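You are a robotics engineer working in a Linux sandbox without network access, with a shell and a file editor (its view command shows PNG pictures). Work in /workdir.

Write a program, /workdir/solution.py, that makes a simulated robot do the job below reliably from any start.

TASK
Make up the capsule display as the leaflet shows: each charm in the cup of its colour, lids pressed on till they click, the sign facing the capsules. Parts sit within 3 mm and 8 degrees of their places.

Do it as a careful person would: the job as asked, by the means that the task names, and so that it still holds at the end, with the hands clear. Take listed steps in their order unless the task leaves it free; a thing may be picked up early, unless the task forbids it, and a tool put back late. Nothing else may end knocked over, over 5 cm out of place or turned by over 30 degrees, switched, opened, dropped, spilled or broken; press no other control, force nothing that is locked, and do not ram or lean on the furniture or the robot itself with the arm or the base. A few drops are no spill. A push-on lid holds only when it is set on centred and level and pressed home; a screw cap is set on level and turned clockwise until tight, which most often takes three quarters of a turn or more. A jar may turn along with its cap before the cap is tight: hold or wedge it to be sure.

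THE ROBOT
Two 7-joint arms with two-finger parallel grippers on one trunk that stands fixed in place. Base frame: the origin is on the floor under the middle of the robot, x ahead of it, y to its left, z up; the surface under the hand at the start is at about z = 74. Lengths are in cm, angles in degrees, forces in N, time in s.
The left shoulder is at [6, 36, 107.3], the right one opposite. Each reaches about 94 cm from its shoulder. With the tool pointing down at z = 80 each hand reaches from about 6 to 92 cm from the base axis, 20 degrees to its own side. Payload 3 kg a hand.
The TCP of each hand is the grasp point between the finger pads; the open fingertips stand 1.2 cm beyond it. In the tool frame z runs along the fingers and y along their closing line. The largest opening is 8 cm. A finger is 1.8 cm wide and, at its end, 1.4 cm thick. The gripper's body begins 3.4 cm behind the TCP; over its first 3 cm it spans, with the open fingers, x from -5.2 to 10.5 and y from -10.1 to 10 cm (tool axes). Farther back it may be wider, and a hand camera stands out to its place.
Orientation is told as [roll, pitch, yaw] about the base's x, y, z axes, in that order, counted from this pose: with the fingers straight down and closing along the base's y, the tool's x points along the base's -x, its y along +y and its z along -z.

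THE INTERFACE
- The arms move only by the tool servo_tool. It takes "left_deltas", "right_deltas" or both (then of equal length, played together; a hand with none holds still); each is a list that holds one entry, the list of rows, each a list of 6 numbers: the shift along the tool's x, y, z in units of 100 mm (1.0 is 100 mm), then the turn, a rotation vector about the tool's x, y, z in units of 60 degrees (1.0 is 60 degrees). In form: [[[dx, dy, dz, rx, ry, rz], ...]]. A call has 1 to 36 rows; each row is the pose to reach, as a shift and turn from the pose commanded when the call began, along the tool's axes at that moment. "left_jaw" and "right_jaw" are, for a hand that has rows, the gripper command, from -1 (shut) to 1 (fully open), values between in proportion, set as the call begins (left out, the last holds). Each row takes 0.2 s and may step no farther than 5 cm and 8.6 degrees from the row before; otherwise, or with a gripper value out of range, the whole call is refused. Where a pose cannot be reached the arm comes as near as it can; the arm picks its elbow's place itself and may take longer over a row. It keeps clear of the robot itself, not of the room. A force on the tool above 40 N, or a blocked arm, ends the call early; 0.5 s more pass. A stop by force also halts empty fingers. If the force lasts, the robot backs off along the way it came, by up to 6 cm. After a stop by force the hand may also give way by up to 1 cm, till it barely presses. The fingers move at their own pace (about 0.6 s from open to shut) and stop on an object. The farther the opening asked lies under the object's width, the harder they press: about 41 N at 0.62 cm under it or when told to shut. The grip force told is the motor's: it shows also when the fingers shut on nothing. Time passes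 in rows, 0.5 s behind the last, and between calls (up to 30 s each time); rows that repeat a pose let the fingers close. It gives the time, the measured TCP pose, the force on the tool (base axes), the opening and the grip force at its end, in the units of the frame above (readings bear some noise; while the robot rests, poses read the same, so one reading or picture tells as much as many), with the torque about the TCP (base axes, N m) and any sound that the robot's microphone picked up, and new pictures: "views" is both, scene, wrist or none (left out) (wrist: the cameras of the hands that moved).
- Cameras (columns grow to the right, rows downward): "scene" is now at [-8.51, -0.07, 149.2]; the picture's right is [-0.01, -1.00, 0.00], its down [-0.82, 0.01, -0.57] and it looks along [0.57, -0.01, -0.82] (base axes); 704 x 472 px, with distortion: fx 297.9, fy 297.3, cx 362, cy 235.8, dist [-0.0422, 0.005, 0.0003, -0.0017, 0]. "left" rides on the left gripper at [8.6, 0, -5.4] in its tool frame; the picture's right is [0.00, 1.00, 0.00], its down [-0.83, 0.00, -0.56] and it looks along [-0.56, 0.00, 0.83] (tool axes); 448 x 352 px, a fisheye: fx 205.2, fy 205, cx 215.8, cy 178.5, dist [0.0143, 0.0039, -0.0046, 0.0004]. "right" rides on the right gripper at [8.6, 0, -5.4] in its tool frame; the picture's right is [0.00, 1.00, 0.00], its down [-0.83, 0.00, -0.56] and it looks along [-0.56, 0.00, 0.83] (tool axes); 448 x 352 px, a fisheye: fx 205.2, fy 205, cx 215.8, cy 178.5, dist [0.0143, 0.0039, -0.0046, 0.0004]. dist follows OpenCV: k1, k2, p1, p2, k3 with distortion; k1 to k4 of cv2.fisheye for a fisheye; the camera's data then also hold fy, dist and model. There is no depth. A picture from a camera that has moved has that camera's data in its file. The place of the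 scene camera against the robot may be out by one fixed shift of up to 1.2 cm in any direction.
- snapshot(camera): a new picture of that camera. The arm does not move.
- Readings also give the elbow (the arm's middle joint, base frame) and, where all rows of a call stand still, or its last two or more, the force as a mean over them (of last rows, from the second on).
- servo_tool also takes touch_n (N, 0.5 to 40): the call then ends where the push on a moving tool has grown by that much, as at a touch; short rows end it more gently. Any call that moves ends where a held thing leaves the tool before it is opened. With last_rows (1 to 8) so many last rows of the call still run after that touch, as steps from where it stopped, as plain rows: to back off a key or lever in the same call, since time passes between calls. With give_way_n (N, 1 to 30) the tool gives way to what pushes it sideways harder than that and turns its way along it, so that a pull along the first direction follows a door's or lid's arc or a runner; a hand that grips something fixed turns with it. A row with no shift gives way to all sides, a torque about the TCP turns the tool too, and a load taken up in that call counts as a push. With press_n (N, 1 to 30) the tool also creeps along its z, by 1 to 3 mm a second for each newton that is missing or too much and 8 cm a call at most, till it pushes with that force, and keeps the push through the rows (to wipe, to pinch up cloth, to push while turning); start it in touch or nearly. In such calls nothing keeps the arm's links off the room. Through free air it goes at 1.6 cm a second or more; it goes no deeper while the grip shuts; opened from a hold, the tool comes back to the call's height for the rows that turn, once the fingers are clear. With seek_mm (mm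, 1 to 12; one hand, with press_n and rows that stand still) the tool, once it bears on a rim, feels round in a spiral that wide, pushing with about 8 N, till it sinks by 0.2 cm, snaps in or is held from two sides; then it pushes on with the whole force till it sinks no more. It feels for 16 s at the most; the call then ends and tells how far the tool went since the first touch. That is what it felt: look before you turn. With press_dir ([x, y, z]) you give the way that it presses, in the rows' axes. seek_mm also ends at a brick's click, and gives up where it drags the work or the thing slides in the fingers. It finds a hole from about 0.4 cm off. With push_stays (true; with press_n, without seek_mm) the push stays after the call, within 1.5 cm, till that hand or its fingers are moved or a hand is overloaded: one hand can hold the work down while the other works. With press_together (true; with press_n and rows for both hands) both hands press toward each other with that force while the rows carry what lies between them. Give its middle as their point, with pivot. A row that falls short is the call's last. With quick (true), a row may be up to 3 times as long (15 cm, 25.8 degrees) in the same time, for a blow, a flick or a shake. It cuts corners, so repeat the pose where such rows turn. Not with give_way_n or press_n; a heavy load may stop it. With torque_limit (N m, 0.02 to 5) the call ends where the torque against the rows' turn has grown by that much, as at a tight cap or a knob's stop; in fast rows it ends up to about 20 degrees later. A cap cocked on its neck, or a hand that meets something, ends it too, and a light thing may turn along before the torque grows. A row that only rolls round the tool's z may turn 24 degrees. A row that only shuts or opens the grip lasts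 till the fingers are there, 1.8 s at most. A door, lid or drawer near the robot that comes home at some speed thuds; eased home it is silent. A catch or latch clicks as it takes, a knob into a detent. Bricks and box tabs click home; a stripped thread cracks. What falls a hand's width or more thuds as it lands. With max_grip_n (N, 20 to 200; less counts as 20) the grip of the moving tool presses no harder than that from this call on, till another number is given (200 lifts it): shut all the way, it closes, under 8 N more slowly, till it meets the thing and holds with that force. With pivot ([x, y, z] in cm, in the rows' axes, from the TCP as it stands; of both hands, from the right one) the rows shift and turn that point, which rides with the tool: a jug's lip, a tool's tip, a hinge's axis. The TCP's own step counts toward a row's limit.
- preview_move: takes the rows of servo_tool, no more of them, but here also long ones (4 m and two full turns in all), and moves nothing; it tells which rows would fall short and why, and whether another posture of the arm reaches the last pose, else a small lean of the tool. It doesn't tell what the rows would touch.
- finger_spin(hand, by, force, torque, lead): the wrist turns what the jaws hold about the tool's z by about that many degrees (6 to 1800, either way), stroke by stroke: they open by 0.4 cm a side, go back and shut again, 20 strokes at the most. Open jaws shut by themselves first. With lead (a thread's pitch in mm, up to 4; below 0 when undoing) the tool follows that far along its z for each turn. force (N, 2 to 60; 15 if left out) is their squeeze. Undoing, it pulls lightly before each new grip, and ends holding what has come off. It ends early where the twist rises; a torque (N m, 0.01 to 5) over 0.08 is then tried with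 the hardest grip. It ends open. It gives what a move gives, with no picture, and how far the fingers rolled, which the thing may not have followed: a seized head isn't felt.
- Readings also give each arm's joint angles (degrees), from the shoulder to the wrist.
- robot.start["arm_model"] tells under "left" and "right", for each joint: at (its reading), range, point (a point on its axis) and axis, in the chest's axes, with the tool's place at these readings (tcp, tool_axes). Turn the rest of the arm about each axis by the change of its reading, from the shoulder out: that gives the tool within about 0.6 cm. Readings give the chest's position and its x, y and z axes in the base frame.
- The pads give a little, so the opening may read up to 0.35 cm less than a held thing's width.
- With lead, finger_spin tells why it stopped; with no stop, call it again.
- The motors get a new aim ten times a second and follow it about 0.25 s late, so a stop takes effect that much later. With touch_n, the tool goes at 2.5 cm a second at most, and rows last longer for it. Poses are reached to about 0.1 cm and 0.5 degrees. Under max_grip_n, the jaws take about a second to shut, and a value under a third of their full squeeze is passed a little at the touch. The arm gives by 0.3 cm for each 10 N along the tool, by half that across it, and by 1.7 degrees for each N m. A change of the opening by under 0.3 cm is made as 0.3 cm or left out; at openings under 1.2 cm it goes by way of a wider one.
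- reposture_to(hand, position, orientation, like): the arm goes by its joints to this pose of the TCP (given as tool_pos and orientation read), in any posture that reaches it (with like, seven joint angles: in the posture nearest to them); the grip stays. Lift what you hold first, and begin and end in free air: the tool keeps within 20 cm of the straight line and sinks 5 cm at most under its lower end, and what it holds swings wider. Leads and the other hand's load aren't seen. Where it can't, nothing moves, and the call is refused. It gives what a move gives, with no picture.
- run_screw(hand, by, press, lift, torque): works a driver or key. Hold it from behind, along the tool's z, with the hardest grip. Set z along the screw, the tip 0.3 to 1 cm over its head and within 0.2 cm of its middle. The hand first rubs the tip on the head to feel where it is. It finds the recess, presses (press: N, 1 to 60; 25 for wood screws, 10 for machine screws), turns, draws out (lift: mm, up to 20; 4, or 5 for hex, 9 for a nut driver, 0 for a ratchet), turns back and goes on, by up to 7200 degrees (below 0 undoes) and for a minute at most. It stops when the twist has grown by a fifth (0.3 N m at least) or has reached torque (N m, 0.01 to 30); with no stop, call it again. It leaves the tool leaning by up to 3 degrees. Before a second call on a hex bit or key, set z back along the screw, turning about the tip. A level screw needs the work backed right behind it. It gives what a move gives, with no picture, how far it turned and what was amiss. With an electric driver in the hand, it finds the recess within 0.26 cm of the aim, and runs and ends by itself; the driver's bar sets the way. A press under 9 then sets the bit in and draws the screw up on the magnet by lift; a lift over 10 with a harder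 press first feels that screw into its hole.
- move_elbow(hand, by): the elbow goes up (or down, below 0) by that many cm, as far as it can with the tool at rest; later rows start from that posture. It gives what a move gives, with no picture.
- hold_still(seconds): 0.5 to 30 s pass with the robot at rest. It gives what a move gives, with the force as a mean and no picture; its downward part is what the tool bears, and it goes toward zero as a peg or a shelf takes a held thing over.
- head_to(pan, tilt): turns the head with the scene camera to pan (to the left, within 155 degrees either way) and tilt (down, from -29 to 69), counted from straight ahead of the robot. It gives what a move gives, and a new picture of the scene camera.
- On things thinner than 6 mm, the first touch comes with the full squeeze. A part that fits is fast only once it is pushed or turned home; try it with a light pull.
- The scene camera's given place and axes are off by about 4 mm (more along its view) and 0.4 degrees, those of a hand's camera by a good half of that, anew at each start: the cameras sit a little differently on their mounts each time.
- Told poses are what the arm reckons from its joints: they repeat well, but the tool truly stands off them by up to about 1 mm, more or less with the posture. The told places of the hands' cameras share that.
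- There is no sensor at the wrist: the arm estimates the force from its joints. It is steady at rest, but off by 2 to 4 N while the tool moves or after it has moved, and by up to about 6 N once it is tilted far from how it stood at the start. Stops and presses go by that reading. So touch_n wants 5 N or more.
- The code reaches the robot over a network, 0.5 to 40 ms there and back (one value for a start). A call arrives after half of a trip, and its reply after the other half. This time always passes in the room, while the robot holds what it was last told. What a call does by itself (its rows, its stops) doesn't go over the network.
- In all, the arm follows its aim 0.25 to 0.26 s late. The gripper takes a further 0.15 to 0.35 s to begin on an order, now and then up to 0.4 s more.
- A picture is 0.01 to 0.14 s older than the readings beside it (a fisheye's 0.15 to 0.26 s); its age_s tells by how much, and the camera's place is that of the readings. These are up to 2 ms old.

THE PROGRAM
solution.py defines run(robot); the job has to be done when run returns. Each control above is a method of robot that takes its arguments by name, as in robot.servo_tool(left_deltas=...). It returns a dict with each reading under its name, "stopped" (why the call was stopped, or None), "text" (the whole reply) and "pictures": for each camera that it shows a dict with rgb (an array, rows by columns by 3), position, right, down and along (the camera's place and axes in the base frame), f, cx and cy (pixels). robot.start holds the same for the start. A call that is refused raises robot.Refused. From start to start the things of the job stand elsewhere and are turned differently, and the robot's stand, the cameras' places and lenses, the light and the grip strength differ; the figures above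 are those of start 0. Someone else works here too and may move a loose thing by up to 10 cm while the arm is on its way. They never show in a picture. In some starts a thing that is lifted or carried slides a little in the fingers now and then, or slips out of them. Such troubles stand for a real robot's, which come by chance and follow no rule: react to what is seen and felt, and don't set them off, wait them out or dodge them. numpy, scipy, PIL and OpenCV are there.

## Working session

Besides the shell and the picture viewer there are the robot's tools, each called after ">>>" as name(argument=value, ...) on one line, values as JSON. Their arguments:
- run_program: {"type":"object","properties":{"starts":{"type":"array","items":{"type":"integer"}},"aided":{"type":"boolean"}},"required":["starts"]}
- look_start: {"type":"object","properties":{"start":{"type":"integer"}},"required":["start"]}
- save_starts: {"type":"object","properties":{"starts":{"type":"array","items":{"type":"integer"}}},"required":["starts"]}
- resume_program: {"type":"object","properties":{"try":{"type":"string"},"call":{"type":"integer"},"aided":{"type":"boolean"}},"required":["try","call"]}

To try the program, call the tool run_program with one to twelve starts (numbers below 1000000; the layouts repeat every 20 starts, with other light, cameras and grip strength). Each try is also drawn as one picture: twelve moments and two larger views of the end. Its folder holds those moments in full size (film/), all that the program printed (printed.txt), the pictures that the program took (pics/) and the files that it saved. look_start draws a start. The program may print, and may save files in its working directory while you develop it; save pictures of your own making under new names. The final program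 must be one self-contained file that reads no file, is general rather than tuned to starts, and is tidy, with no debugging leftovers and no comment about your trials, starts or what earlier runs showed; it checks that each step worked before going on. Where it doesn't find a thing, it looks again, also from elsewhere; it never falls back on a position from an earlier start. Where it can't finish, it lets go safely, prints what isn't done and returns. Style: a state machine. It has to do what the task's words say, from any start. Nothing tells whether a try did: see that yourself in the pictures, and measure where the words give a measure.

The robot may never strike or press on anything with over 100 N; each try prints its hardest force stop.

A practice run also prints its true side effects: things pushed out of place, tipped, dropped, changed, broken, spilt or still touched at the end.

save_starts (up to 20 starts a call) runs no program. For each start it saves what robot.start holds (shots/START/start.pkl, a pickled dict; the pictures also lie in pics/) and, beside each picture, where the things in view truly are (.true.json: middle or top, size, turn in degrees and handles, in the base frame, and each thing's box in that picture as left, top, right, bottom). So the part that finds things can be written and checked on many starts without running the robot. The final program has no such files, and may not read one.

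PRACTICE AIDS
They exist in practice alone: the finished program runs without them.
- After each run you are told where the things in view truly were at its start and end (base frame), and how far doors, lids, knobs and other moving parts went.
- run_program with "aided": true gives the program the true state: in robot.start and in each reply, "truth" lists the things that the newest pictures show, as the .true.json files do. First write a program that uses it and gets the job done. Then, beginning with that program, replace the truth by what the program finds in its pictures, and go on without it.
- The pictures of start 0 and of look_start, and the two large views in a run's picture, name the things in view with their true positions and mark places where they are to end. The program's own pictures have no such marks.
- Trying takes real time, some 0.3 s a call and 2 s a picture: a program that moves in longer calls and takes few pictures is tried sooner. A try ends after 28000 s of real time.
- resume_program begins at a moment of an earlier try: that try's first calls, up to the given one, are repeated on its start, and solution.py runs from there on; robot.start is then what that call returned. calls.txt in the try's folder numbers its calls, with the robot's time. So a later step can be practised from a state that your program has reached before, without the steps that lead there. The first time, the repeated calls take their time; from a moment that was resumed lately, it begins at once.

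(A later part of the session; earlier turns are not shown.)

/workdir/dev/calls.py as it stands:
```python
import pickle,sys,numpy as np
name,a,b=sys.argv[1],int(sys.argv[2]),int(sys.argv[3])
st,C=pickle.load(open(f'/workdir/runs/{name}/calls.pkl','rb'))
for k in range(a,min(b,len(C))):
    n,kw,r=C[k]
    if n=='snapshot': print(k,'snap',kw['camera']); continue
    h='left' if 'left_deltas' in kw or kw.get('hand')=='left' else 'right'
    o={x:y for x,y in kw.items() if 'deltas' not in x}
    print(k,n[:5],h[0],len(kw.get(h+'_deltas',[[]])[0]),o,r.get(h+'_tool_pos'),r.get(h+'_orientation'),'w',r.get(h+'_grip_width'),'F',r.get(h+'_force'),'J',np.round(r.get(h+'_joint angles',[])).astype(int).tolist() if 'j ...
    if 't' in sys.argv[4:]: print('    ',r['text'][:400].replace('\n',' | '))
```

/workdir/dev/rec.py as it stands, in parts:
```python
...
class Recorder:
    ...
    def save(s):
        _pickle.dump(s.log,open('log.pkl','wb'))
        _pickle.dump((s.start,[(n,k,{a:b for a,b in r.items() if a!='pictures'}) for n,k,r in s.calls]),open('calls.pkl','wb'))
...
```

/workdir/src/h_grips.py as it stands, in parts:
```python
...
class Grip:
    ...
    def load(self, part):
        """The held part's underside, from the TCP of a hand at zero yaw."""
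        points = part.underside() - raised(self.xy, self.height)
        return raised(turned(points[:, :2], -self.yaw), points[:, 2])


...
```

```bash
cd /workdir && for s in 4 9 13; do echo "=== $s"; grep -nE "pouring|poured|RAISED|FAULT|^-- (pour|empty_cup|search|recover|set_down|hand_over)|measure.*(inverted|tipped|askew|None)" runs/043_start$s/debug.txt | cut -c1-230 | head -70; done
```

```text
=== 4
99:    FAULT forced emptying
100:-- empty_cup ('charm', 'pink') call 132 pic 39 t 256.0
101:    pouring right -60.0 2.0 105.34 [30.5   7.   77.85  0.    0.    0.  ]
105:-- pour ('cup', 'pink') call 140 pic 40 t 283.2
106:    poured [-0.01  0.   -0.02] 75.2 4.53 [-66.3, -73.7, 128.7, 86.1, 4.1, 101.0, -48.4] None 
109:    RAISED the arm fell short 
110:-- recover ('cup', 'pink') call 145 pic 41 t 298.2
114:-- set_down ('cup', 'pink') call 153 pic 41 t 318.6
118:    RAISED the arm fell short 
119:-- recover ('cup', 'pink') call 157 pic 41 t 324.5
142:-- search ('charm', 'pink') call 189 pic 48 t 377.6
170:    FAULT forced emptying
171:-- empty_cup ('charm', 'yellow') call 240 pic 66 t 478.0
172:    pouring right 50.0 1.41 104.46 [30.5   5.5  77.85  0.    0.    0.  ]
176:-- pour ('cup', 'yellow') call 247 pic 67 t 493.9
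177:    poured [-0.12 -0.17 -0.16] -6.1 4.56 [61.8, 36.8, -7.4, 107.3, -164.1, -32.5, 118.6] None 
178:    RAISED the arm fell short 
179:-- recover ('cup', 'yellow') call 251 pic 68 t 497.1
180:    RAISED it found no way there; nothing moved 
181:-- recover ('cup', 'yellow') call 256 pic 68 t 503.4
185:-- pour ('cup', 'yellow') call 258 pic 68 t 510.5
186:    poured [ 0.   -0.01  0.11] 13.2 4.56 [163.8, -98.5, -92.8, 127.1, -97.7, 106.2, 6.6] None 
189:    RAISED the arm fell short 
190:-- recover ('cup', 'yellow') call 263 pic 69 t 518.8
194:-- set_down ('cup', 'yellow') call 271 pic 69 t 541.5
219:-- search ('charm', 'yellow') call 297 pic 76 t 580.1
246:-- set_down ('charm', 'blue') call 342 pic 93 t 682.1
266:    FAULT forced emptying
267:-- empty_cup ('charm', 'blue') call 368 pic 99 t 730.2
268:    pouring right 50.0 1.45 104.46 [30.5   5.5  77.85  0.    0.    0.  ]
272:-- pour ('cup', 'blue') call 375 pic 100 t 748.0
273:    poured [ 0.01 -0.02 -0.12] 90.0 4.46 [75.1, 64.9, -0.3, 75.6, -35.5, 123.5, -21.7] None 
277:-- set_down ('cup', 'blue') call 380 pic 101 t 762.6
300:    measure charm [30.5  5.5 74.   0.   0.   0. ] None
303:    measure charm [ 30.56   1.75  74.     0.     0.   185.72] tipped
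307:    measure charm [ 30.58   1.79  74.     0.     0.   455.28] tipped
312:-- set_down ('charm', 'blue') call 420 pic 112 t 838.4
316:    measure charm [26.74  4.22 74.    0.    0.   65.77] inverted
320:    measure charm [26.74  4.25 74.    0.    0.   66.62] inverted
323:-- hand_over ('charm', 'blue') call 436 pic 116 t 864.2
327:-- set_down ('charm', 'blue') call 449 pic 116 t 914.0
371:    FAULT forced emptying
372:-- empty_cup ('charm', 'green') call 503 pic 129 t 1022.2
373:    pouring right -50.0 2.0 104.46 [30.5   5.5  77.85  0.    0.    0.  ]
377:-- pour ('cup', 'green') call 512 pic 130 t 1055.4
378:    poured [ 0.05 -0.04 -0.06] 80.3 4.61 [-63.9, -78.4, 125.6, 86.2, 5.3, 103.9, -51.6] None 
382:-- set_down ('cup', 'green') call 517 pic 131 t 1072.2
405:-- search ('charm', 'green') call 543 pic 137 t 1118.4
=== 9
99:    FAULT forced emptying
100:-- empty_cup ('charm', 'pink') call 130 pic 39 t 235.5
101:    pouring left -60.0 2.0 -67.91 [45.5  34.   81.25  0.    0.    0.  ]
105:-- pour ('cup', 'pink') call 137 pic 40 t 252.8
106:    poured [ 0.03 -0.01  0.  ] 90.0 4.48 [-1.7, 49.0, 29.1, 111.5, -55.3, 121.0, -5.3] None 
110:-- set_down ('cup', 'pink') call 142 pic 41 t 271.4
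168:    FAULT forced emptying
169:-- empty_cup ('charm', 'yellow') call 213 pic 59 t 406.0
170:    pouring right -50.0 1.51 -50.84 [ 57.5  -23.    79.11   0.     0.     0.  ]
174:-- pour ('cup', 'yellow') call 220 pic 60 t 427.7
175:    poured [ 0.01 -0.06  0.02] 90.0 4.62 [-8.0, 61.4, 3.6, 81.4, 49.5, 113.6, 29.8] None 
179:-- set_down ('cup', 'yellow') call 226 pic 61 t 447.6
202:    measure charm [ 57.5 -23.   74.    0.    0.    0. ] None
205:    measure charm [  64.58  -16.25   74.      0.      0.   -147.71] tipped
209:    measure charm [  64.45  -16.24   74.      0.      0.   -146.6 ] tipped
213:    measure charm [  64.57  -16.22   74.      0.      0.   -144.31] tipped
217:    measure charm [  64.48  -16.18   74.      0.      0.   -144.71] tipped
222:-- set_down ('charm', 'yellow') call 276 pic 75 t 552.8
266:    FAULT forced emptying
267:-- empty_cup ('charm', 'blue') call 330 pic 88 t 649.6
268:    pouring right -50.0 1.45 116.66 [30.5  -5.   77.85  0.    0.    0.  ]
272:-- pour ('cup', 'blue') call 338 pic 89 t 673.0
273:    poured [-0.07 -0.2  -0.17] 7.2 4.59 [78.5, 33.8, -28.3, 120.7, -163.8, -32.8, 103.1] None 
274:    RAISED the arm fell short 
275:-- recover ('cup', 'blue') call 342 pic 90 t 676.6
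276:    RAISED it found no way there; nothing moved 
277:-- recover ('cup', 'blue') call 347 pic 90 t 680.5
280:    RAISED the arm fell short 
281:-- recover ('cup', 'blue') call 349 pic 90 t 683.1
282:    RAISED it found no way there; nothing moved 
283:-- recover ('cup', 'blue') call 350 pic 90 t 684.4
286:    RAISED the arm fell short 
287:-- recover ('cup', 'blue') call 352 pic 90 t 686.6
288:    RAISED it found no way there; nothing moved 
289:-- recover ('cup', 'blue') call 353 pic 90 t 687.9
292:    RAISED the arm fell short 
293:-- recover ('cup', 'blue') call 355 pic 90 t 690.0
294:    RAISED it found no way there; nothing moved 
295:-- recover ('cup', 'blue') call 356 pic 90 t 691.3
298:    RAISED the arm fell short 
299:-- recover ('cup', 'blue') call 358 pic 90 t 693.4
300:    RAISED it found no way there; nothing moved 
301:-- recover ('cup', 'blue') call 359 pic 90 t 694.8
304:    RAISED the arm fell short 
305:-- recover ('cup', 'blue') call 361 pic 90 t 696.8
306:    RAISED it found no way there; nothing moved 
307:-- recover ('cup', 'blue') call 362 pic 90 t 698.2
310:    RAISED the arm fell short 
311:-- recover ('cup', 'blue') call 364 pic 90 t 700.2
312:    RAISED it found no way there; nothing moved 
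313:-- recover ('cup', 'blue') call 365 pic 90 t 701.6
316:    RAISED the arm fell short 
317:-- recover ('cup', 'blue') call 367 pic 90 t 703.6
318:    RAISED it found no way there; nothing moved 
319:-- recover ('cup', 'blue') call 368 pic 90 t 705.0
322:    RAISED the arm fell short 
323:-- recover ('cup', 'blue') call 370 pic 90 t 707.1
324:    RAISED it found no way there; nothing moved 
325:-- recover ('cup', 'blue') call 371 pic 90 t 708.4
328:    RAISED the arm fell short 
329:-- recover ('cup', 'blue') call 373 pic 90 t 710.5
330:    RAISED it found no way there; nothing moved 
=== 13
99:    FAULT forced emptying
100:-- empty_cup ('charm', 'pink') call 132 pic 39 t 258.5
101:    pouring right 80.0 2.0 104.44 [30.5   5.5  77.85  0.    0.    0.  ]
105:-- pour ('cup', 'pink') call 140 pic 40 t 285.8
106:    poured [-0.04 -0.03 -0.03] 90.0 4.6 [89.5, 66.4, -19.0, 77.8, -24.8, 117.3, -30.9] None thud, thud
110:-- set_down ('cup', 'pink') call 145 pic 41 t 302.8
114:    RAISED the arm fell short 
115:-- recover ('cup', 'pink') call 149 pic 41 t 309.1
138:-- search ('charm', 'pink') call 178 pic 48 t 364.9
183:-- empty_cup ('charm', 'pink') call 250 pic 67 t 521.3
184:    pouring right 80.0 2.0 103.51 [30.5   4.   77.85  0.    0.    0.  ]
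188:-- pour ('cup', 'pink') call 257 pic 68 t 542.4
189:    poured [-0.03  0.11  0.04] 90.0 4.6 [69.5, 63.0, 6.5, 79.4, -38.7, 124.3, -17.4] None 
193:-- set_down ('cup', 'pink') call 262 pic 69 t 557.6
197:    RAISED the arm fell short 
198:-- recover ('cup', 'pink') call 266 pic 69 t 564.0
206:    measure cup [36.35 16.1  74.    0.    0.    0.  ] None
230:-- search ('charm', 'pink') call 301 pic 79 t 627.4
275:-- empty_cup ('charm', 'pink') call 373 pic 98 t 784.1
276:    pouring right 90.0 2.0 103.51 [30.5   4.   77.85  0.    0.    0.  ]
280:-- pour ('cup', 'pink') call 380 pic 99 t 805.6
281:    poured [-0.1   0.07  0.01] 90.0 4.47 [72.3, 62.9, 2.7, 79.5, -36.5, 123.1, -19.4] None 
285:-- set_down ('cup', 'pink') call 385 pic 100 t 820.6
310:-- search ('charm', 'pink') call 413 pic 107 t 874.7
373:    FAULT forced emptying
374:-- empty_cup ('charm', 'yellow') call 506 pic 132 t 1063.0
375:    pouring right 130.0 1.41 123.51 [30.5   4.   77.85  0.    0.    0.  ]
379:-- pour ('cup', 'yellow') call 513 pic 133 t 1083.5
380:    poured [-0.07 -0.01  0.03] 90.0 4.6 [72.1, 55.7, 8.4, 95.2, -52.3, 114.3, -18.1] None 
384:-- set_down ('cup', 'yellow') call 518 pic 134 t 1098.6
407:    measure charm [30.5  4.  74.   0.   0.   0. ] None
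455:    FAULT forced emptying
456:-- empty_cup ('charm', 'blue') call 599 pic 155 t 1247.8
457:    pouring left -130.0 1.43 -117.56 [30.5   4.   77.85  0.    0.    0.  ]
461:-- pour ('cup', 'blue') call 606 pic 156 t 1266.3
462:    poured [ 0.01  0.03 -0.07] 90.0 4.49 [54.3, 52.2, 22.0, 108.4, -54.8, 116.4, -6.5] None thud
466:-- set_down ('cup', 'blue') call 611 pic 157 t 1281.1
489:-- search ('charm', 'blue') call 635 pic 163 t 1322.7
494:-- empty_cup ('charm', 'blue') call 660 pic 174 t 1379.2
495:    pouring left -130.0 1.51 -117.56 [30.5   4.   77.85  0.    0.    0.  ]
499:-- pour ('cup', 'blue') call 668 pic 175 t 1405.9
500:    poured [ 0.02 -0.02  0.02] 90.0 4.49 [98.1, 52.1, -23.1, 111.4, -32.3, 95.9, -25.3] None 
504:-- set_down ('cup', 'blue') call 673 pic 176 t 1420.8
527:-- search ('charm', 'blue') call 697 pic 182 t 1462.9
532:-- empty_cup ('charm', 'blue') call 722 pic 193 t 1520.5
533:    pouring left -130.0 1.47 -117.56 [30.5   4.   77.85  0.    0.    0.  ]
537:-- pour ('cup', 'blue') call 730 pic 194 t 1546.4
538:    poured [ 0.01 -0.05 -0.01] 90.0 4.49 [98.2, 52.1, -23.0, 111.5, -32.4, 95.8, -25.3] None 
542:-- set_down ('cup', 'blue') call 735 pic 195 t 1561.3
565:-- search ('charm', 'blue') call 759 pic 201 t 1603.1
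628:    FAULT forced emptying
629:-- empty_cup ('charm', 'green') call 855 pic 226 t 1804.0
630:    pouring left -60.0 2.0 -117.56 [30.5   4.   77.85  0.    0.    0.  ]
634:-- pour ('cup', 'green') call 862 pic 227 t 1825.1
635:    poured [-0.04 -0.01  0.04] 90.0 4.58 [61.2, 50.3, 14.6, 108.6, -50.8, 112.7, -9.3] None 
639:-- set_down ('cup', 'green') call 867 pic 228 t 1841.5
674:-- set_down ('charm', 'green') call 905 pic 239 t 1901.2
```

View /workdir/runs/043_start13/film.png

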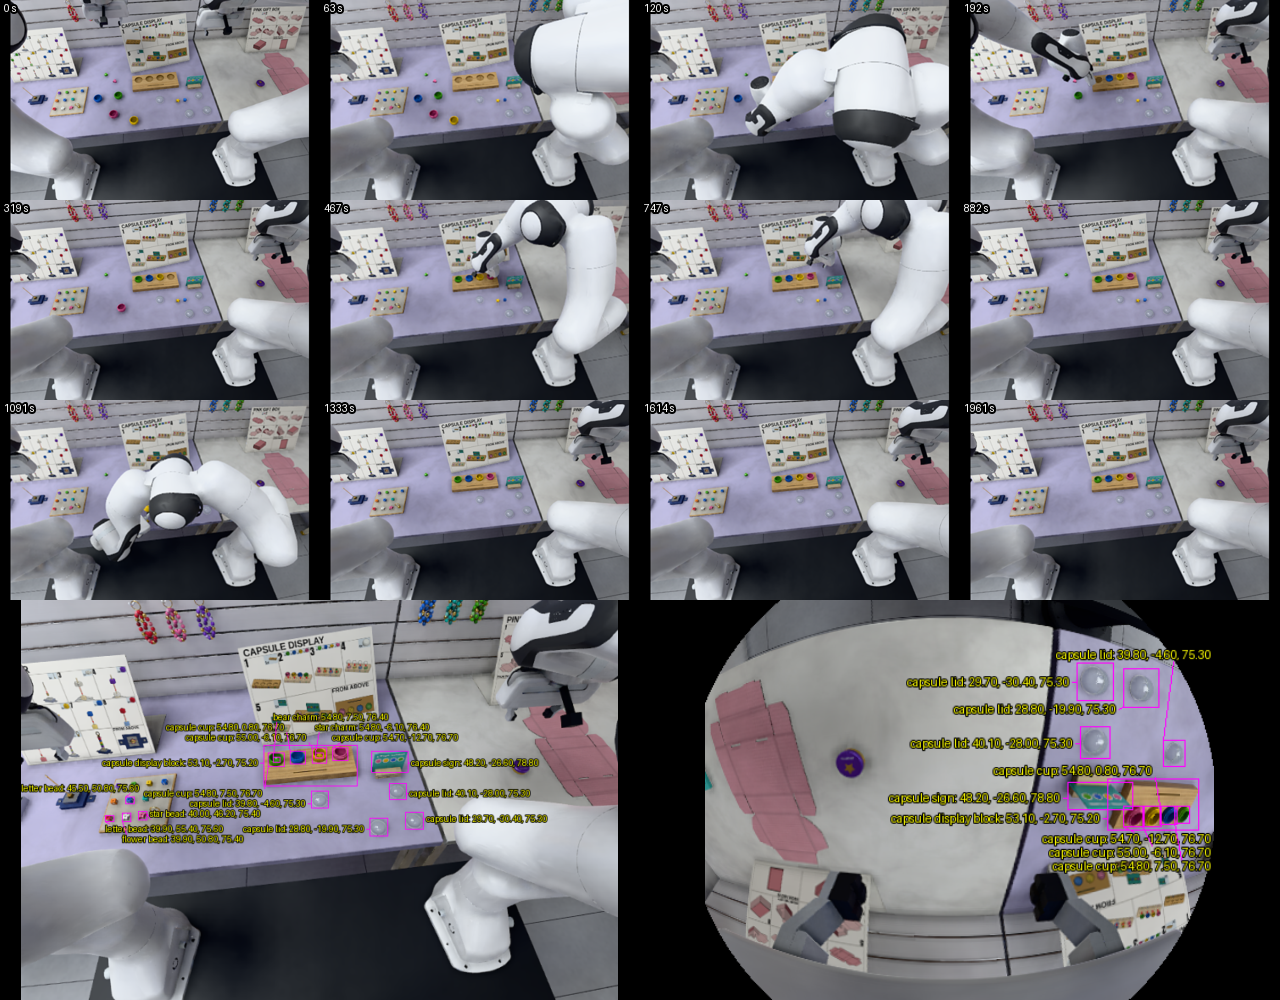

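```bash
cd /workdir && cat dev/t_v.py; grep -n -A14 "^-- take ('charm', 'green')" runs/037_start50204/debug.txt | cut -c1-200 | head -60; echo; grep -n -A14 "^-- take ('charm', 'yellow')" runs/037_start49184/debug.txt | cut -c1-200 | head -50
```

```text
from ds import *
run,a,b=sys.argv[1],int(sys.argv[2]),int(sys.argv[3]); P=np.array(sys.argv[4:7],float); r=int(sys.argv[7]) if len(sys.argv)>7 else 60
L=pickle.load(open(f'/workdir/runs/{run}/log.pkl','rb')); ims=[];lab=[]
for k in range(a,min(b,len(L))):
    l=L[k]
    if l['cam']=='scene': continue
    v=mkview(l)
    if not v.shows(P): continue
    ims.append(crop(v,P,r,130/r)[0]); lab.append(f"{k} {l['tag'][:16]}")
sheet(ims,min(5,len(ims)),'/workdir/v/a.png',lab)
180:-- take ('charm', 'green') call 221 pic 62 t 427.2
181-    gripped [-0.01 -0.01 -0.04] 1.89 17.0
182--- carry ('charm', 'green') call 226 pic 63 t 434.9
183-    RAISED stopped in row 16 (left hand): the held thing left the tool; the commanded pose is now the measured one 
184--- recover ('charm', 'green') call 227 pic 63 t 438.5
185-    SETBACK 2 search
186--- search ('charm', 'green') call 228 pic 63 t 439.8
187-    SETBACK 3 locate
188--- locate ('charm', 'green') call 230 pic 64 t 442.3
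189-    measure charm [ 39.19  15.32  74.     0.     0.   319.84] upright
190--- plan ('charm', 'green') call 232 pic 65 t 444.4
191-    move upright left Grip(yaw=90, xy=(0, 0.1), height=1.9, width=2.0, force=20.0, penalty=0.0, pitch=0.0, play=1.5) 49.84 1.76 -0.11 1.6 None
192--- approach ('charm', 'green') call 232 pic 65 t 444.4
193-    measure charm [ 39.16  15.27  74.     0.     0.   319.43] upright
194-    still there [0.09 0.12 0.   0.   0.   0.  ] 0.8
195:-- take ('charm', 'green') call 236 pic 67 t 453.9
196-    gripped [-0.01 -0.03  0.  ] 1.89 16.9
197--- carry ('charm', 'green') call 241 pic 68 t 462.1
198-    carried 80.9 1.89
199--- line_up ('charm', 'green') call 242 pic 68 t 467.9
200-    block [ 0.01 -0.05  0.    0.    0.   -0.1 ] 0.96
201--- drop_charm ('charm', 'green') call 244 pic 69 t 468.8
202-    down [-0.07  0.07  1.75] False [0.5, -1.1, 1.5]
203--- check_charm ('charm', 'green') call 249 pic 69 t 476.1
204-    block [-0.07  0.04  0.    0.    0.    0.16] 1.0
205-    charm in [0.09 0.01] [-0.14  0.4 ] -106.89 0.57 inverted
206--- nudge_charm ('charm', 'green') call 251 pic 70 t 479.1
207-    nudge -0.21 1 0.8 [1.2, -1.8, 0.1]
208--- check_charm ('charm', 'green') call 255 pic 70 t 488.8
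209-    block [0.   0.01 0.   0.   0.   0.01] 1.0

113:-- take ('charm', 'yellow') call 144 pic 43 t 283.5
114-    gripped [-0.08 -0.04  0.02] 2.18 17.2
115--- carry ('charm', 'yellow') call 149 pic 44 t 292.7
116-    carried 80.9 2.18
117--- line_up ('charm', 'yellow') call 150 pic 44 t 298.1
118-    block [ 0.14 -0.07  0.    0.    0.   -0.12] 0.94
119--- drop_charm ('charm', 'yellow') call 152 pic 45 t 299.0
120-    down [-0.06  0.01  1.75] False [0.1, -0.1, 1.4]
121--- check_charm ('charm', 'yellow') call 157 pic 45 t 306.4
122-    block [-0.03 -0.02  0.    0.    0.    0.03] 1.0
123-    charm in [-0.03  0.12] [ 0.22 -0.22] 18.3 0.3 upright
124-    SETBACK 1 search
125--- search ('charm', 'yellow') call 159 pic 46 t 309.4
126--- check ('charm', 'yellow') call 181 pic 56 t 358.4
127--- check_charm ('charm', 'yellow') call 181 pic 56 t 358.4
```

```bash
cd /workdir && ls runs | wc -l; for f in runs/0[23]*/debug.txt; do awk -v f=$f '/^-- /{st=$2; col=$4} /charm in/{ if (prev ~ /drop_charm/) {n=split($0,a," "); q=a[n-1]; if (q<0.5 || a[n]!="upright") print f, col, $0} } /^-- /{prev=last; last=$2}' $f; done | cut -c1-200; cat runs/0[23]*/debug.txt | grep -c "^-- drop_charm"
```

```text
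163
runs/037_start49184/debug.txt 'yellow')     charm in [-0.03  0.12] [ 0.22 -0.22] 18.3 0.3 upright
runs/037_start50204/debug.txt 'green')     charm in [0.09 0.01] [-0.14  0.4 ] -106.89 0.57 inverted
211
```

```bash
cd /workdir && sed -n 205,260p runs/037_start50204/debug.txt | grep -E "charm in|nudge " ; sed -n 123,160p runs/037_start49184/debug.txt | grep -E "charm in|nudge "; cat dev/ds.py | head -60; python - <<'EOF'
import pickle
from PIL import Image
import numpy as np
rows=[]
for run,ks in (("037_start50204",(66,67,68,69)),("037_start49184",(42,43,44,45))):
    L=pickle.load(open(f'/workdir/runs/{run}/log.pkl','rb'))
    rows.append(np.hstack([L[k]['pic']['rgb'][80:330,90:340] for k in ks])); print([L[k]['tag'] for k in ks])
Image.fromarray(np.vstack(rows)).resize((1500,750),Image.LANCZOS).save('/workdir/v/a.png')
EOF
```

```text
    charm in [0.09 0.01] [-0.14  0.4 ] -106.89 0.57 inverted
    nudge -0.21 1 0.8 [1.2, -1.8, 0.1]
    charm in [0.12 0.04] [ 0.13 -0.21] 129.24 0.5 inverted
    nudge -50.21 1 0.79 [1.0, -1.5, 0.8]
    charm in [ 0.16 -0.03] [-0.07  0.18] -109.61 0.7 inverted
    nudge -0.21 1 0.79 [0.2, -1.1, 0.2]
    charm in [0.12 0.01] [ 0.11 -0.05] -58.76 0.47 inverted
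    charm in [0.12 0.02] [ 0.16 -0.06] 130.44 0.67 inverted
    nudge -45.0 1 0.84 [0.7, -0.3, 2.2]
    charm in [0.15 0.04] [-0.19  0.11] -113.45 0.58 inverted
    nudge 5.0 1 0.85 [0.0, 0.2, 4.0]
    charm in [0.13 0.05] [ 0.21 -0.11] 34.65 0.63 inverted
    nudge -45.0 1 0.84 [0.6, 0.2, 2.2]
    charm in [0.14 0.08] [-0.12  0.11] 150.41 0.47 inverted
    nudge -10.35 1 1.04 [0.0, 1.0, 1.6]
    charm in [-0.16 -0.13] [0.31 0.3 ] 4.36 0.47 inverted
    nudge -10.35 1 0.85 [-0.4, 0.0, 3.4]
    charm in [-0.01 -0.02] [-0.57 -0.15] -133.41 0.48 inverted
    charm in [-0.03  0.12] [ 0.22 -0.22] 18.3 0.3 upright
    charm in [-0.   0.1] [ 0.21 -0.16] 18.45 0.34 upright
    nudge -45.0 1 1.29 [0.5, 0.4, 0.1]
    charm in [-0.05  0.07] [-0.21 -0.17] -18.92 0.99 upright
    nudge -45.0 -1 0.07 [0.9, 0.1, 2.9]
    charm in [-0.05  0.08] [-0.02  0.06] 0.23 0.96 upright
import pickle,glob,sys,os,time
import numpy as np, cv2
def load_src(*names):
    g={}
    src=''.join(open(f).read() for f in sorted(glob.glob('/workdir/src/*.py')))
    import types
    m=types.ModuleType('sol'); sys.modules['sol']=m
    open('/tmp/sol_src.py','w').write(src)
    exec(compile(src,'/tmp/sol_src.py','exec'),m.__dict__)
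    return m
S=load_src()
def mkview(l):
    if l['cam']=='scene': return S.View(l['pic'])
    st=l['state'];h=l['cam']
    R=S.Rotation.from_euler('xyz',st[h+'_orientation'],degrees=True).as_matrix()@S.TOOL_DOWN
    return S.View(l['pic'],(np.array(st[h+'_tool_pos']),R,st[h+'_grip_width']))
def logs(pat): return {os.path.basename(os.path.dirname(f)):pickle.load(open(f,'rb')) for f in sorted(glob.glob(f'/workdir/runs/{pat}/log.pkl'))}
def sheet(ims,cols,path,labels=None):
    h=max(i.shape[0] for i in ims);w=max(i.shape[1] for i in ims); out=[]
    for k,i in enumerate(ims):
        if i.ndim==2: i=np.dstack([i]*3)
        o=np.zeros((h,w,3),np.uint8); o[:i.shape[0],:i.shape[1]]=np.clip(i,0,255)
        if labels: cv2.putText(o,str(labels[k]),(3,14),0,0.45,(255,0,0),1)
        out.append(o)
    while len(out)%cols: out.append(out[0]*0)
    cv2.imwrite(path,np.vstack([np.hstack(out[k:k+cols]) for k in range(0,len(out),cols)])[...,::-1])
def crop(v,P,r,sc):
    c=v.project(P); M=np.array([[sc,0,(r-c[0])*sc],[0,sc,(r-c[1])*sc]],float)
    return cv2.warpAffine(v.rgb,M,(int(2*r*sc),int(2*r*sc)),flags=cv2.INTER_CUBIC), (lambda uv:(np.asarray(uv)-c+r)*sc)
def starts():
    out={}
    for s in range(20):
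        st=pickle.load(open(f'/workdir/shots/{s}/start.pkl','rb'))
        import json
        f=glob.glob(f'/workdir/shots/{s}/**/*scene*.true.json',recursive=True)[0]
        T=json.load(open(f)); out[s]=(st,T)
    return out
def draw(v,im,P,col,closed=True,sc=1,off=(0,0)):
    cv2.polylines(im,[np.rint(((v.project(P)-off)+0.5)*sc*8-4).astype(np.int32)],closed,col,1,cv2.LINE_AA,3)
def calib(log,hand,verbose=False):
    ls=[l for l in log if l['cam']==hand and l['tag'] in('block','high')]; vs=[mkview(l) for l in ls]
    tb=[t for t in log[0]['truth'] if 'block' in t['name']][0]
    m=np.zeros(6); pose=S.standing(np.array(tb['centre'][:2])+[0.5,-0.5],74,tb['yaw']+1)
    pose,q=S.fit(vs,S.block_solid(),pose,(0,1,5),(20,12))
    pose,q=S.fit(vs,S.block_solid(),pose,(0,1,5),(10,6,3,2),mount=m)
    return m,pose,q,vs,tb
def overlay(v,solid,pose,sc=2,reach=2,box=None):
    im=cv2.resize(np.clip(v.rgb*(150/np.median(v.rgb)),0,255).astype(np.uint8),None,fx=sc,fy=sc,interpolation=cv2.INTER_CUBIC)
    e=S.trace(v,solid,pose,reach); uv=v.project(S.placed(e[:,:3],pose)); d=e[:,5]-(uv*e[:,3:5]).sum(1)
    for p,n,dd,w in zip(uv,e[:,3:5],d,e[:,6]):
        cv2.circle(im,tuple(np.rint(((p+.5)*sc-.5)*4).astype(int)),3,(255,0,0) if abs(dd)>0.9 else (0,0,0) if w<0.2 else (0,255,255),-1,cv2.LINE_AA,2)
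    if box:
        c=v.project(S.placed(solid.rings.mean((0,1)),pose))*sc; M=np.array([[1,0,box*sc-c[0]],[0,1,box*sc-c[1]]])
        im=cv2.warpAffine(im,np.rint(M),(2*box*sc,2*box*sc))
    return im
import re
def mounts(name):
    M=pickle.load(open('/workdir/dev/mounts.pkl','rb'))
    if (name,'left') in M: return {h:M[name,h] for h in('left','right')}
    f=f'/workdir/runs/{name}/debug.txt'
["approach ('charm', 'green')", "take ('charm', 'green')", "line_up ('charm', 'green')", "check_charm ('charm', 'green')"]
["approach ('charm', 'yellow')", "take ('charm', 'yellow')", "line_up ('charm', 'yellow')", "check_charm ('charm', 'yellow')"]
```

View /workdir/v/a.png

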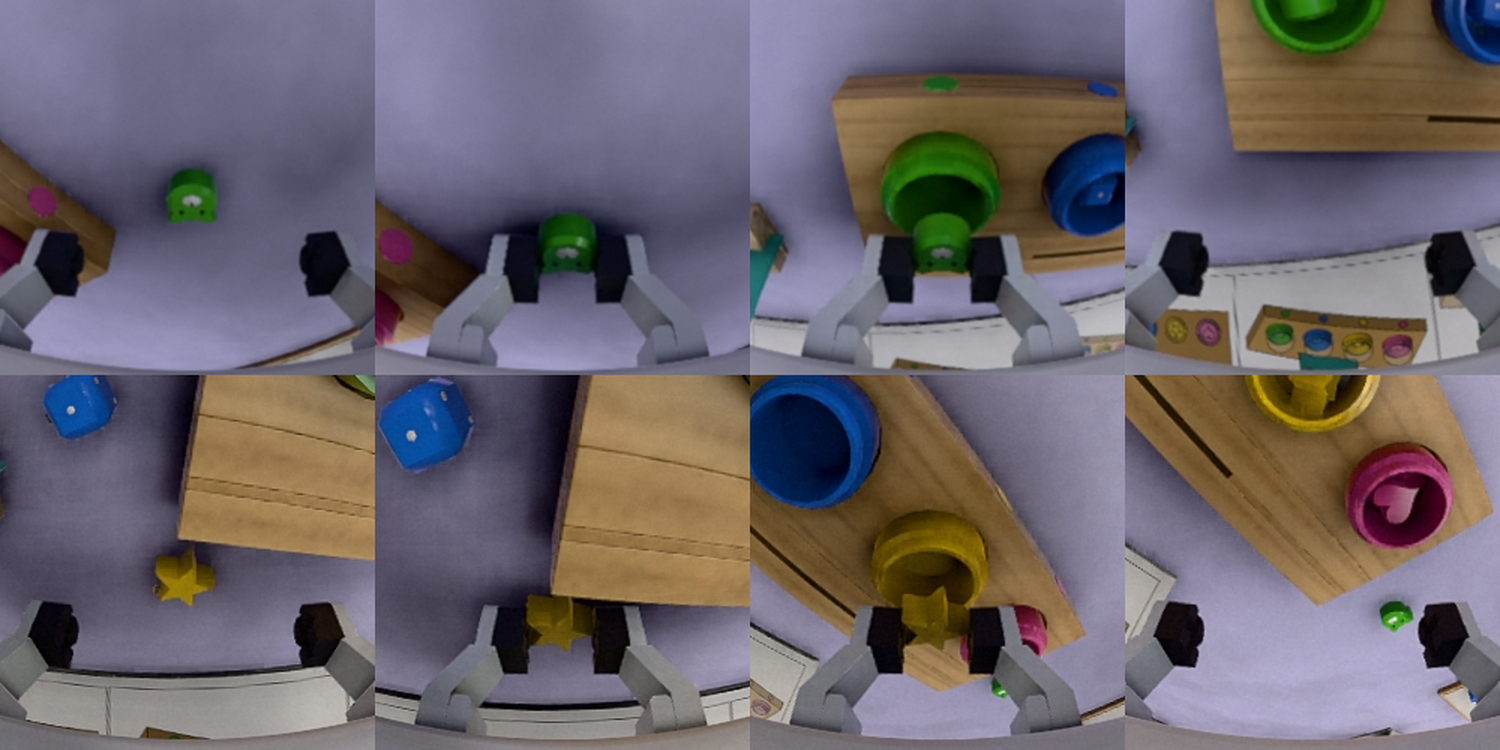

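```bash
cd /workdir/dev && python calls.py 037_start50204 242 250 | cut -c1-260; echo; python calls.py 037_start49184 150 158 | cut -c1-260; cd ..; for f in runs/0[23]*/debug.txt; do awk -v f=$f '/^-- /{st=$2; col=$4; prev=last; last=$2} /charm in/{ if (prev ~ /drop_charm/) {print f, col, $0} } ' $f; done | tr -d "[]')" | awk '{d=sqrt($7*$7+$8*$8); a=$9<0?-$9:$9; printf "%s %.2f %.1f %s\n",$2,d,a,$1}' > /tmp/drops.txt; python - <<'EOF'
import numpy as np,collections
D=collections.defaultdict(list)
for l in open('/tmp/drops.txt'):
    c,d,a,f=l.split(); D[c].append((float(d),float(a)))
for c,v in D.items():
    v=np.array(v); print(c,len(v),'shift pct',np.percentile(v[:,0],[25,50,75,90,97,100]).round(2),'turn',np.percentile(v[:,1],[25,50,75,90,97,100]).round(1))
EOF
grep -n "CUPS\b\|^MOUTH\|^CHARMS\|EYELETS" src/d3_shapes.py; cat src/d3_shapes.py
```

```text
242 snap left
243 servo l 2 {} [47.78, -9.16, 80.7] [-0.1, 0.0, -0.1] w 1.89 F [1.2, -1.3, -1.0] J   
244 servo l 4 {'touch_n': 6.0} [47.88, -9.22, 80.33] [-0.1, 0.0, -0.1] w 1.89 F [1.3, -0.9, -0.3] J   
245 servo l 4 {'touch_n': 6.0} [47.88, -9.25, 79.79] [-0.1, 0.0, -0.1] w 1.89 F [0.9, -0.6, -0.1] J   
246 servo l 4 {'touch_n': 6.0} [47.76, -9.12, 79.43] [-0.1, 0.0, -0.1] w 1.89 F [0.5, -1.1, 1.5] J   
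247 servo l 5 {'left_jaw': -0.41500000000000004} [47.76, -9.11, 79.44] [-0.1, 0.0, -0.1] w 2.38 F [0.6, -1.1, 1.3] J   
248 servo l 5 {} [47.78, -9.11, 83.41] [-0.1, 0.0, -0.1] w 2.38 F [0.7, -1.1, -2.0] J   
249 servo l 8 {'left_jaw': 1.0} [55.36, -9.23, 83.01] [-0.1, 0.0, -0.1] w 7.98 F [0.7, -2.7, -0.7] J   

150 snap right
151 servo r 2 {} [47.59, 4.35, 80.75] [0.2, 0.0, 53.9] w 2.18 F [1.7, -0.7, 0.7] J   
152 servo r 4 {'touch_n': 6.0} [47.68, 4.32, 80.33] [0.2, 0.0, 53.9] w 2.18 F [0.8, -0.5, 0.2] J   
153 servo r 4 {'touch_n': 6.0} [47.69, 4.42, 79.89] [0.2, 0.0, 53.9] w 2.18 F [1.1, -1.5, 1.7] J   
154 servo r 4 {'touch_n': 6.0} [47.59, 4.38, 79.43] [0.2, 0.0, 53.9] w 2.18 F [0.1, -0.1, 1.4] J   
155 servo r 5 {'right_jaw': -0.3424999999999999} [47.59, 4.37, 79.44] [0.2, 0.0, 53.9] w 2.68 F [0.1, -0.1, 1.5] J   
156 servo r 5 {} [47.59, 4.34, 83.45] [0.2, 0.0, 53.9] w 2.68 F [2.1, -0.9, -0.8] J   
157 servo r 8 {'right_jaw': 1.0} [52.24, 10.42, 82.99] [0.2, 0.0, 53.9] w 7.96 F [0.1, -1.5, 0.9] J   
blue 53 shift pct [0.08 0.12 0.27 0.48 0.66 0.71] turn [0.2 0.6 1.3 2.2 4.6 6.2]
pink 52 shift pct [0.11 0.22 0.37 0.5  0.59 0.63] turn [ 0.4  1.   1.7  2.9  4.7 12.3]
yellow 55 shift pct [0.13 0.17 0.31 0.41 0.54 0.58] turn [ 0.2  0.4  1.1  3.  13.3 20.6]
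green 51 shift pct [0.14 0.25 0.36 0.42 0.62 0.68] turn [  0.8   1.3   2.6   8.8  12.4 106.9]
25:CHARMS = {
41:CUPS = {colour: Solid(stacked(circle(1.0, 60), CUP_PROFILE), colour) for colour in COLOURS}
47:MOUTH = Solid(stacked(circle(1.0, 60), CUP_PROFILE), None, [(raised(circle(1.81, 60), CUP_H - 0.1), "dark")])
50:EYELETS = {"yellow": (5, 1.31), "blue": (4, 1.07)}   # charms that only their eyelet gives a front: sides, its place
57:    if colour in EYELETS:
58:        sides, place = EYELETS[colour]


def heart_outline():
    t = -np.linspace(0, 2 * np.pi, 400)
    y = 13 * np.cos(t) - 5 * np.cos(2 * t) - 2 * np.cos(3 * t) - np.cos(4 * t)
    curve = 0.077 * np.c_[16 * np.sin(t) ** 3, y + 1.3]
    run = np.r_[0, np.cumsum(np.linalg.norm(np.diff(curve, axis=0), axis=1))]
    return curve[np.searchsorted(run, np.linspace(0.25, run[-1] - 0.25, 56))]


def bear_outline():
    angle = np.arange(0, 360, 6.0)
    return heading(angle) * (0.98 + 0.42 * np.exp(-((np.abs(angle - 90) - 42) / 12.0) ** 2))[:, None]


def star_outline():
    return polygon(heading(90 + 36.0 * np.arange(10)) * np.tile([1.25, 0.58], 5)[:, None], 0.12)


def dice_outline():
    return polygon(np.vstack([turned([(0.85, -0.57), (0.85, 0.57)], 90 * k) for k in range(4)]), 0.12)


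BEVELLED = [(0.92, 0.0), (1.0, 0.12), (1.0, 1.18), (0.92, 1.3)]
CHARMS = {
    "pink": Solid(stacked(heart_outline(), BEVELLED), "pink"),
    "yellow": Solid(stacked(star_outline(), BEVELLED), "yellow"),
    "blue": Solid(stacked(dice_outline(), [(0.72, 0.0), (1.0, 0.28), (1.0, 1.42), (0.72, 1.7)]), "blue"),
    "green": Solid(stacked(bear_outline(), BEVELLED), "green"),
}
FACE_LINES = {   # what shows of each charm's face through a lid
    "pink": [(0.92 * heart_outline(), "pink")],
    "yellow": [(0.92 * star_outline(), "yellow")],
    "blue": [(rectangle((0.57, 0.57), 0.08), "azure"), (circle(0.13, 24), "pip")],
    "green": [(0.88 * bear_outline(), "green"), (circle(1.0, 24) * (0.36, 0.28) - (0.0, 0.33), "pink"),
              *((circle(0.09, 12) + (x, 0.28), "pink") for x in (-0.42, 0.42))],
}
FACES = {colour: Solid(solid.rings[1:-1], None, [(raised(line, solid.top), mix) for line, mix in FACE_LINES[colour]])
         for colour, solid in CHARMS.items()}
CUP_PROFILE = [(1.8, 0.0), (2.14, 0.4), (2.33, 1.1), (2.36, 2.1), (2.12, 2.62), (2.05, 2.7)]
CUPS = {colour: Solid(stacked(circle(1.0, 60), CUP_PROFILE), colour) for colour in COLOURS}
LID_PROFILE = [(2.35, 0.0), (2.38, 0.7), (2.2, 1.4), (1.85, 2.1), (1.0, 2.52), (0.3, 2.6)]
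LID = Solid(stacked(circle(1.0, 60), LID_PROFILE), "pale")
LID_RING = Solid(stacked(circle(1.0, 60), LID_PROFILE), None, [(raised(circle(2.33, 60), 0.6), "clear")])
SIGN_EDGE = polygon([(4.9, 1.8), (4.9, SIGN_H), (-4.9, SIGN_H), (-4.9, 1.8)], 0.25)[:-38]   # all but its hidden foot
SIGN = Solid([np.insert(SIGN_EDGE, 1, y, axis=1) for y in (SIGN_HALF[1], -SIGN_HALF[1])], "teal")
MOUTH = Solid(stacked(circle(1.0, 60), CUP_PROFILE), None, [(raised(circle(1.81, 60), CUP_H - 0.1), "dark")])
NECKS = {colour: Solid(MOUTH.rings[1:-1], None, [(raised(circle(radius, 60), CUP_H - 0.1), mix)])
         for colour, radius, mix in zip(COLOURS, (2.05, 2.07, 2.05, 2.05), ("pink", "lemon", "blue", "green"))}
EYELETS = {"yellow": (5, 1.31), "blue": (4, 1.07)}   # charms that only their eyelet gives a front: sides, its place


def measure_charm(view, colour, xy, z):
    """A charm's pose, its y towards the eyelet, and the quality of the fit."""
    pose = best_pose(view, CHARMS[colour], standing(xy, z), np.arange(0, 360, 9.0), 0.6)
    pose, quality = fit([view], CHARMS[colour], pose, (0, 1, 5), (4, 2))
    if colour in EYELETS:
        sides, place = EYELETS[colour]
        ring = raised((0, place) + 0.21 * heading(np.arange(0, 181, 15.0)), 0.7)
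        poses = [pose + (0, 0, 0, 0, 0, 360.0 * k / sides) for k in range(sides)]
        gold = [-view.sample(view.tint, view.project(placed(ring, p)))[:, 1].mean() for p in poses]
        pose = poses[np.argmax(gold)]
    return pose, quality


def covered_charm(view, colour, seat):
    """The pose of a charm near its seat under a lid, through which only its lit face shows."""
    pose = best_pose(view, FACES[colour], seat, seat[5] + np.arange(-24, 25, 4.0), 0.6)
    clear = view.without_glare(raised(seat[:2] + circle(1.3, 16), CUP_TOP - 0.6))
    return fit([clear], FACES[colour], pose, (0, 1, 5), (3, 2, 2))[0]
```

```bash
cd /workdir && cat dev/e_drop.py; ls -la dev/e_drop.py; ls runs | cut -d_ -f1 | uniq -c | tr '\n' ' '; python - <<'EOF'
import re,glob,numpy as np,collections
D=collections.defaultdict(list)
for f in sorted(glob.glob('/workdir/runs/0[23]*/debug.txt')):
    last=prev=None;yaw=None;side=None
    for l in open(f):
        if l.startswith('-- '): prev,last=last,l.split()[1]; col=l.split()[3].strip("')") if '(' in l else None
        elif l.strip().startswith('move '):
            t=l.split(')')[-1].split() if l.rstrip().endswith('None') else None
            if t: yaw=float(t[2]); side=l.split()[2]
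        elif 'charm in' in l and prev=='drop_charm':
            n=[float(x) for x in re.findall(r'-?\d+\.\d*',l)]
            d=np.array(n[0:2])-np.array(n[2:4])  # charm - seat
            a=np.radians(yaw); D[col].append((d@[np.cos(a),np.sin(a)],d@[-np.sin(a),np.cos(a)],n[4],side=='left'))
import matplotlib
EOF
```

```text
# ---- experiment: charm drops on the table
class Job(Job):
    def choose(self):
        T=_R.truth; rng=np.random.default_rng(1)
        names={'pink':'heart','yellow':'star','blue':'dice','green':'bear'}
        T0=_R.start['truth']
        for col in ('pink','green','yellow','blue'):
            t=[t for t in T0 if names[col] in t['name']]
            if not t: continue
            t=t[0]; P=truth_prisms(T0,t)
            if min(p.distance(np.array(t['centre'][:2])) for p in P)<4.3: DBG('skip',col); continue
            xy=np.array(t['centre'][:2]); self.use(None)
            self.use(min(self.arms,key=lambda a:a.strain(xy)+abs(a.span(xy)-50)/100)); arm=self.arm
            self.look_down(xy,CRUISE_Z)
            def tr():
                return [t for t in _R.truth if names[col] in t['name']][0]
            styles=[(1.9,0.8),(1.9,5.0),(2.15,0.8),(2.15,5.0),(1.9,0.35)]
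            for k in range(N_TRIALS):
                t=tr()
                if t['tilt']>10: DBG('tumbled',t); break
                h,play=styles[k%len(styles)]
                pose=standing(t['centre'][:2],74,t['yaw'])
                if col=='pink': pose[:2]-=turned((0,-0.09),t['yaw'])
                if col=='yellow': pose[:2]-=turned((0,0.12),t['yaw'])
                gs=sure_grips('charm',col)
                st=max(stances(arm,pose,gs,P),key=lambda s:s.room+s.merit-abs(s.yaw-arm.yaw)/200)
                g=st.grip; g.height=h+(0.3 if col=='blue' else 0); tcp=g.tcp(pose)
                if st.room<0.3: DBG('tight'); break
                if k==0: self.fly(tcp[:2],st.yaw,79.5,width=g.width+1.5)
                arm.go(raised(tcp[:2],79.5),tool_axes(st.yaw),width=g.width+1.5,hold=1)
                arm.go(tcp,step=1.5,hold=1)
                arm.stay(6,width=0.0,max_grip_n=20)
                w=arm.width
                drop=78.2-75.75+TIP-g.height   # fall as in a cup
                try: arm.go(raised(xy,tcp[2]+drop),step=1.0,hold=2)
                except Setback as e: DBG('slip',e); arm.stay(3,width=4); arm.look(); continue
                arm.look(); a=tr()
                arm.stay(5,width=g.width+play)
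                arm.look(); b=tr()
                d=turned(np.array(b['centre'][:2])-a['centre'][:2],-arm.yaw)
                DBG('DROP',col,h,play,g.yaw,'w',w,'d(x,y)',d,'dyaw',wrap(b['yaw']-a['yaw']),'tilt',a['tilt'],b['tilt'],'z',a['centre'][2],b['centre'][2])
                arm.go(raised(xy,79.5))
            arm.shift((0,0,6))
        return self.finish
N_TRIALS=15
-rw-r--r-- 1 agent agent 2496 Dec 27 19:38 dev/e_drop.py
      1 002       1 003       1 004       1 005       1 006       1 007       6 008       3 009       3 010       4 011       4 012       2 013       3 014       3 015       3 016       3 017       6 018       1 019       1 020       1 021       1 022       1 023       1 024      12 025       8 026       6 027       1 028       8 029      12 030      12 031       3 032      12 033       4 034      12 035       1 036      12 037       1 038       1 039       1 040       1 041       1 042       3 043 Traceback (most recent call last):
  File "<stdin>", line 14, in <module>
ModuleNotFoundError: No module named 'matplotlib'
```

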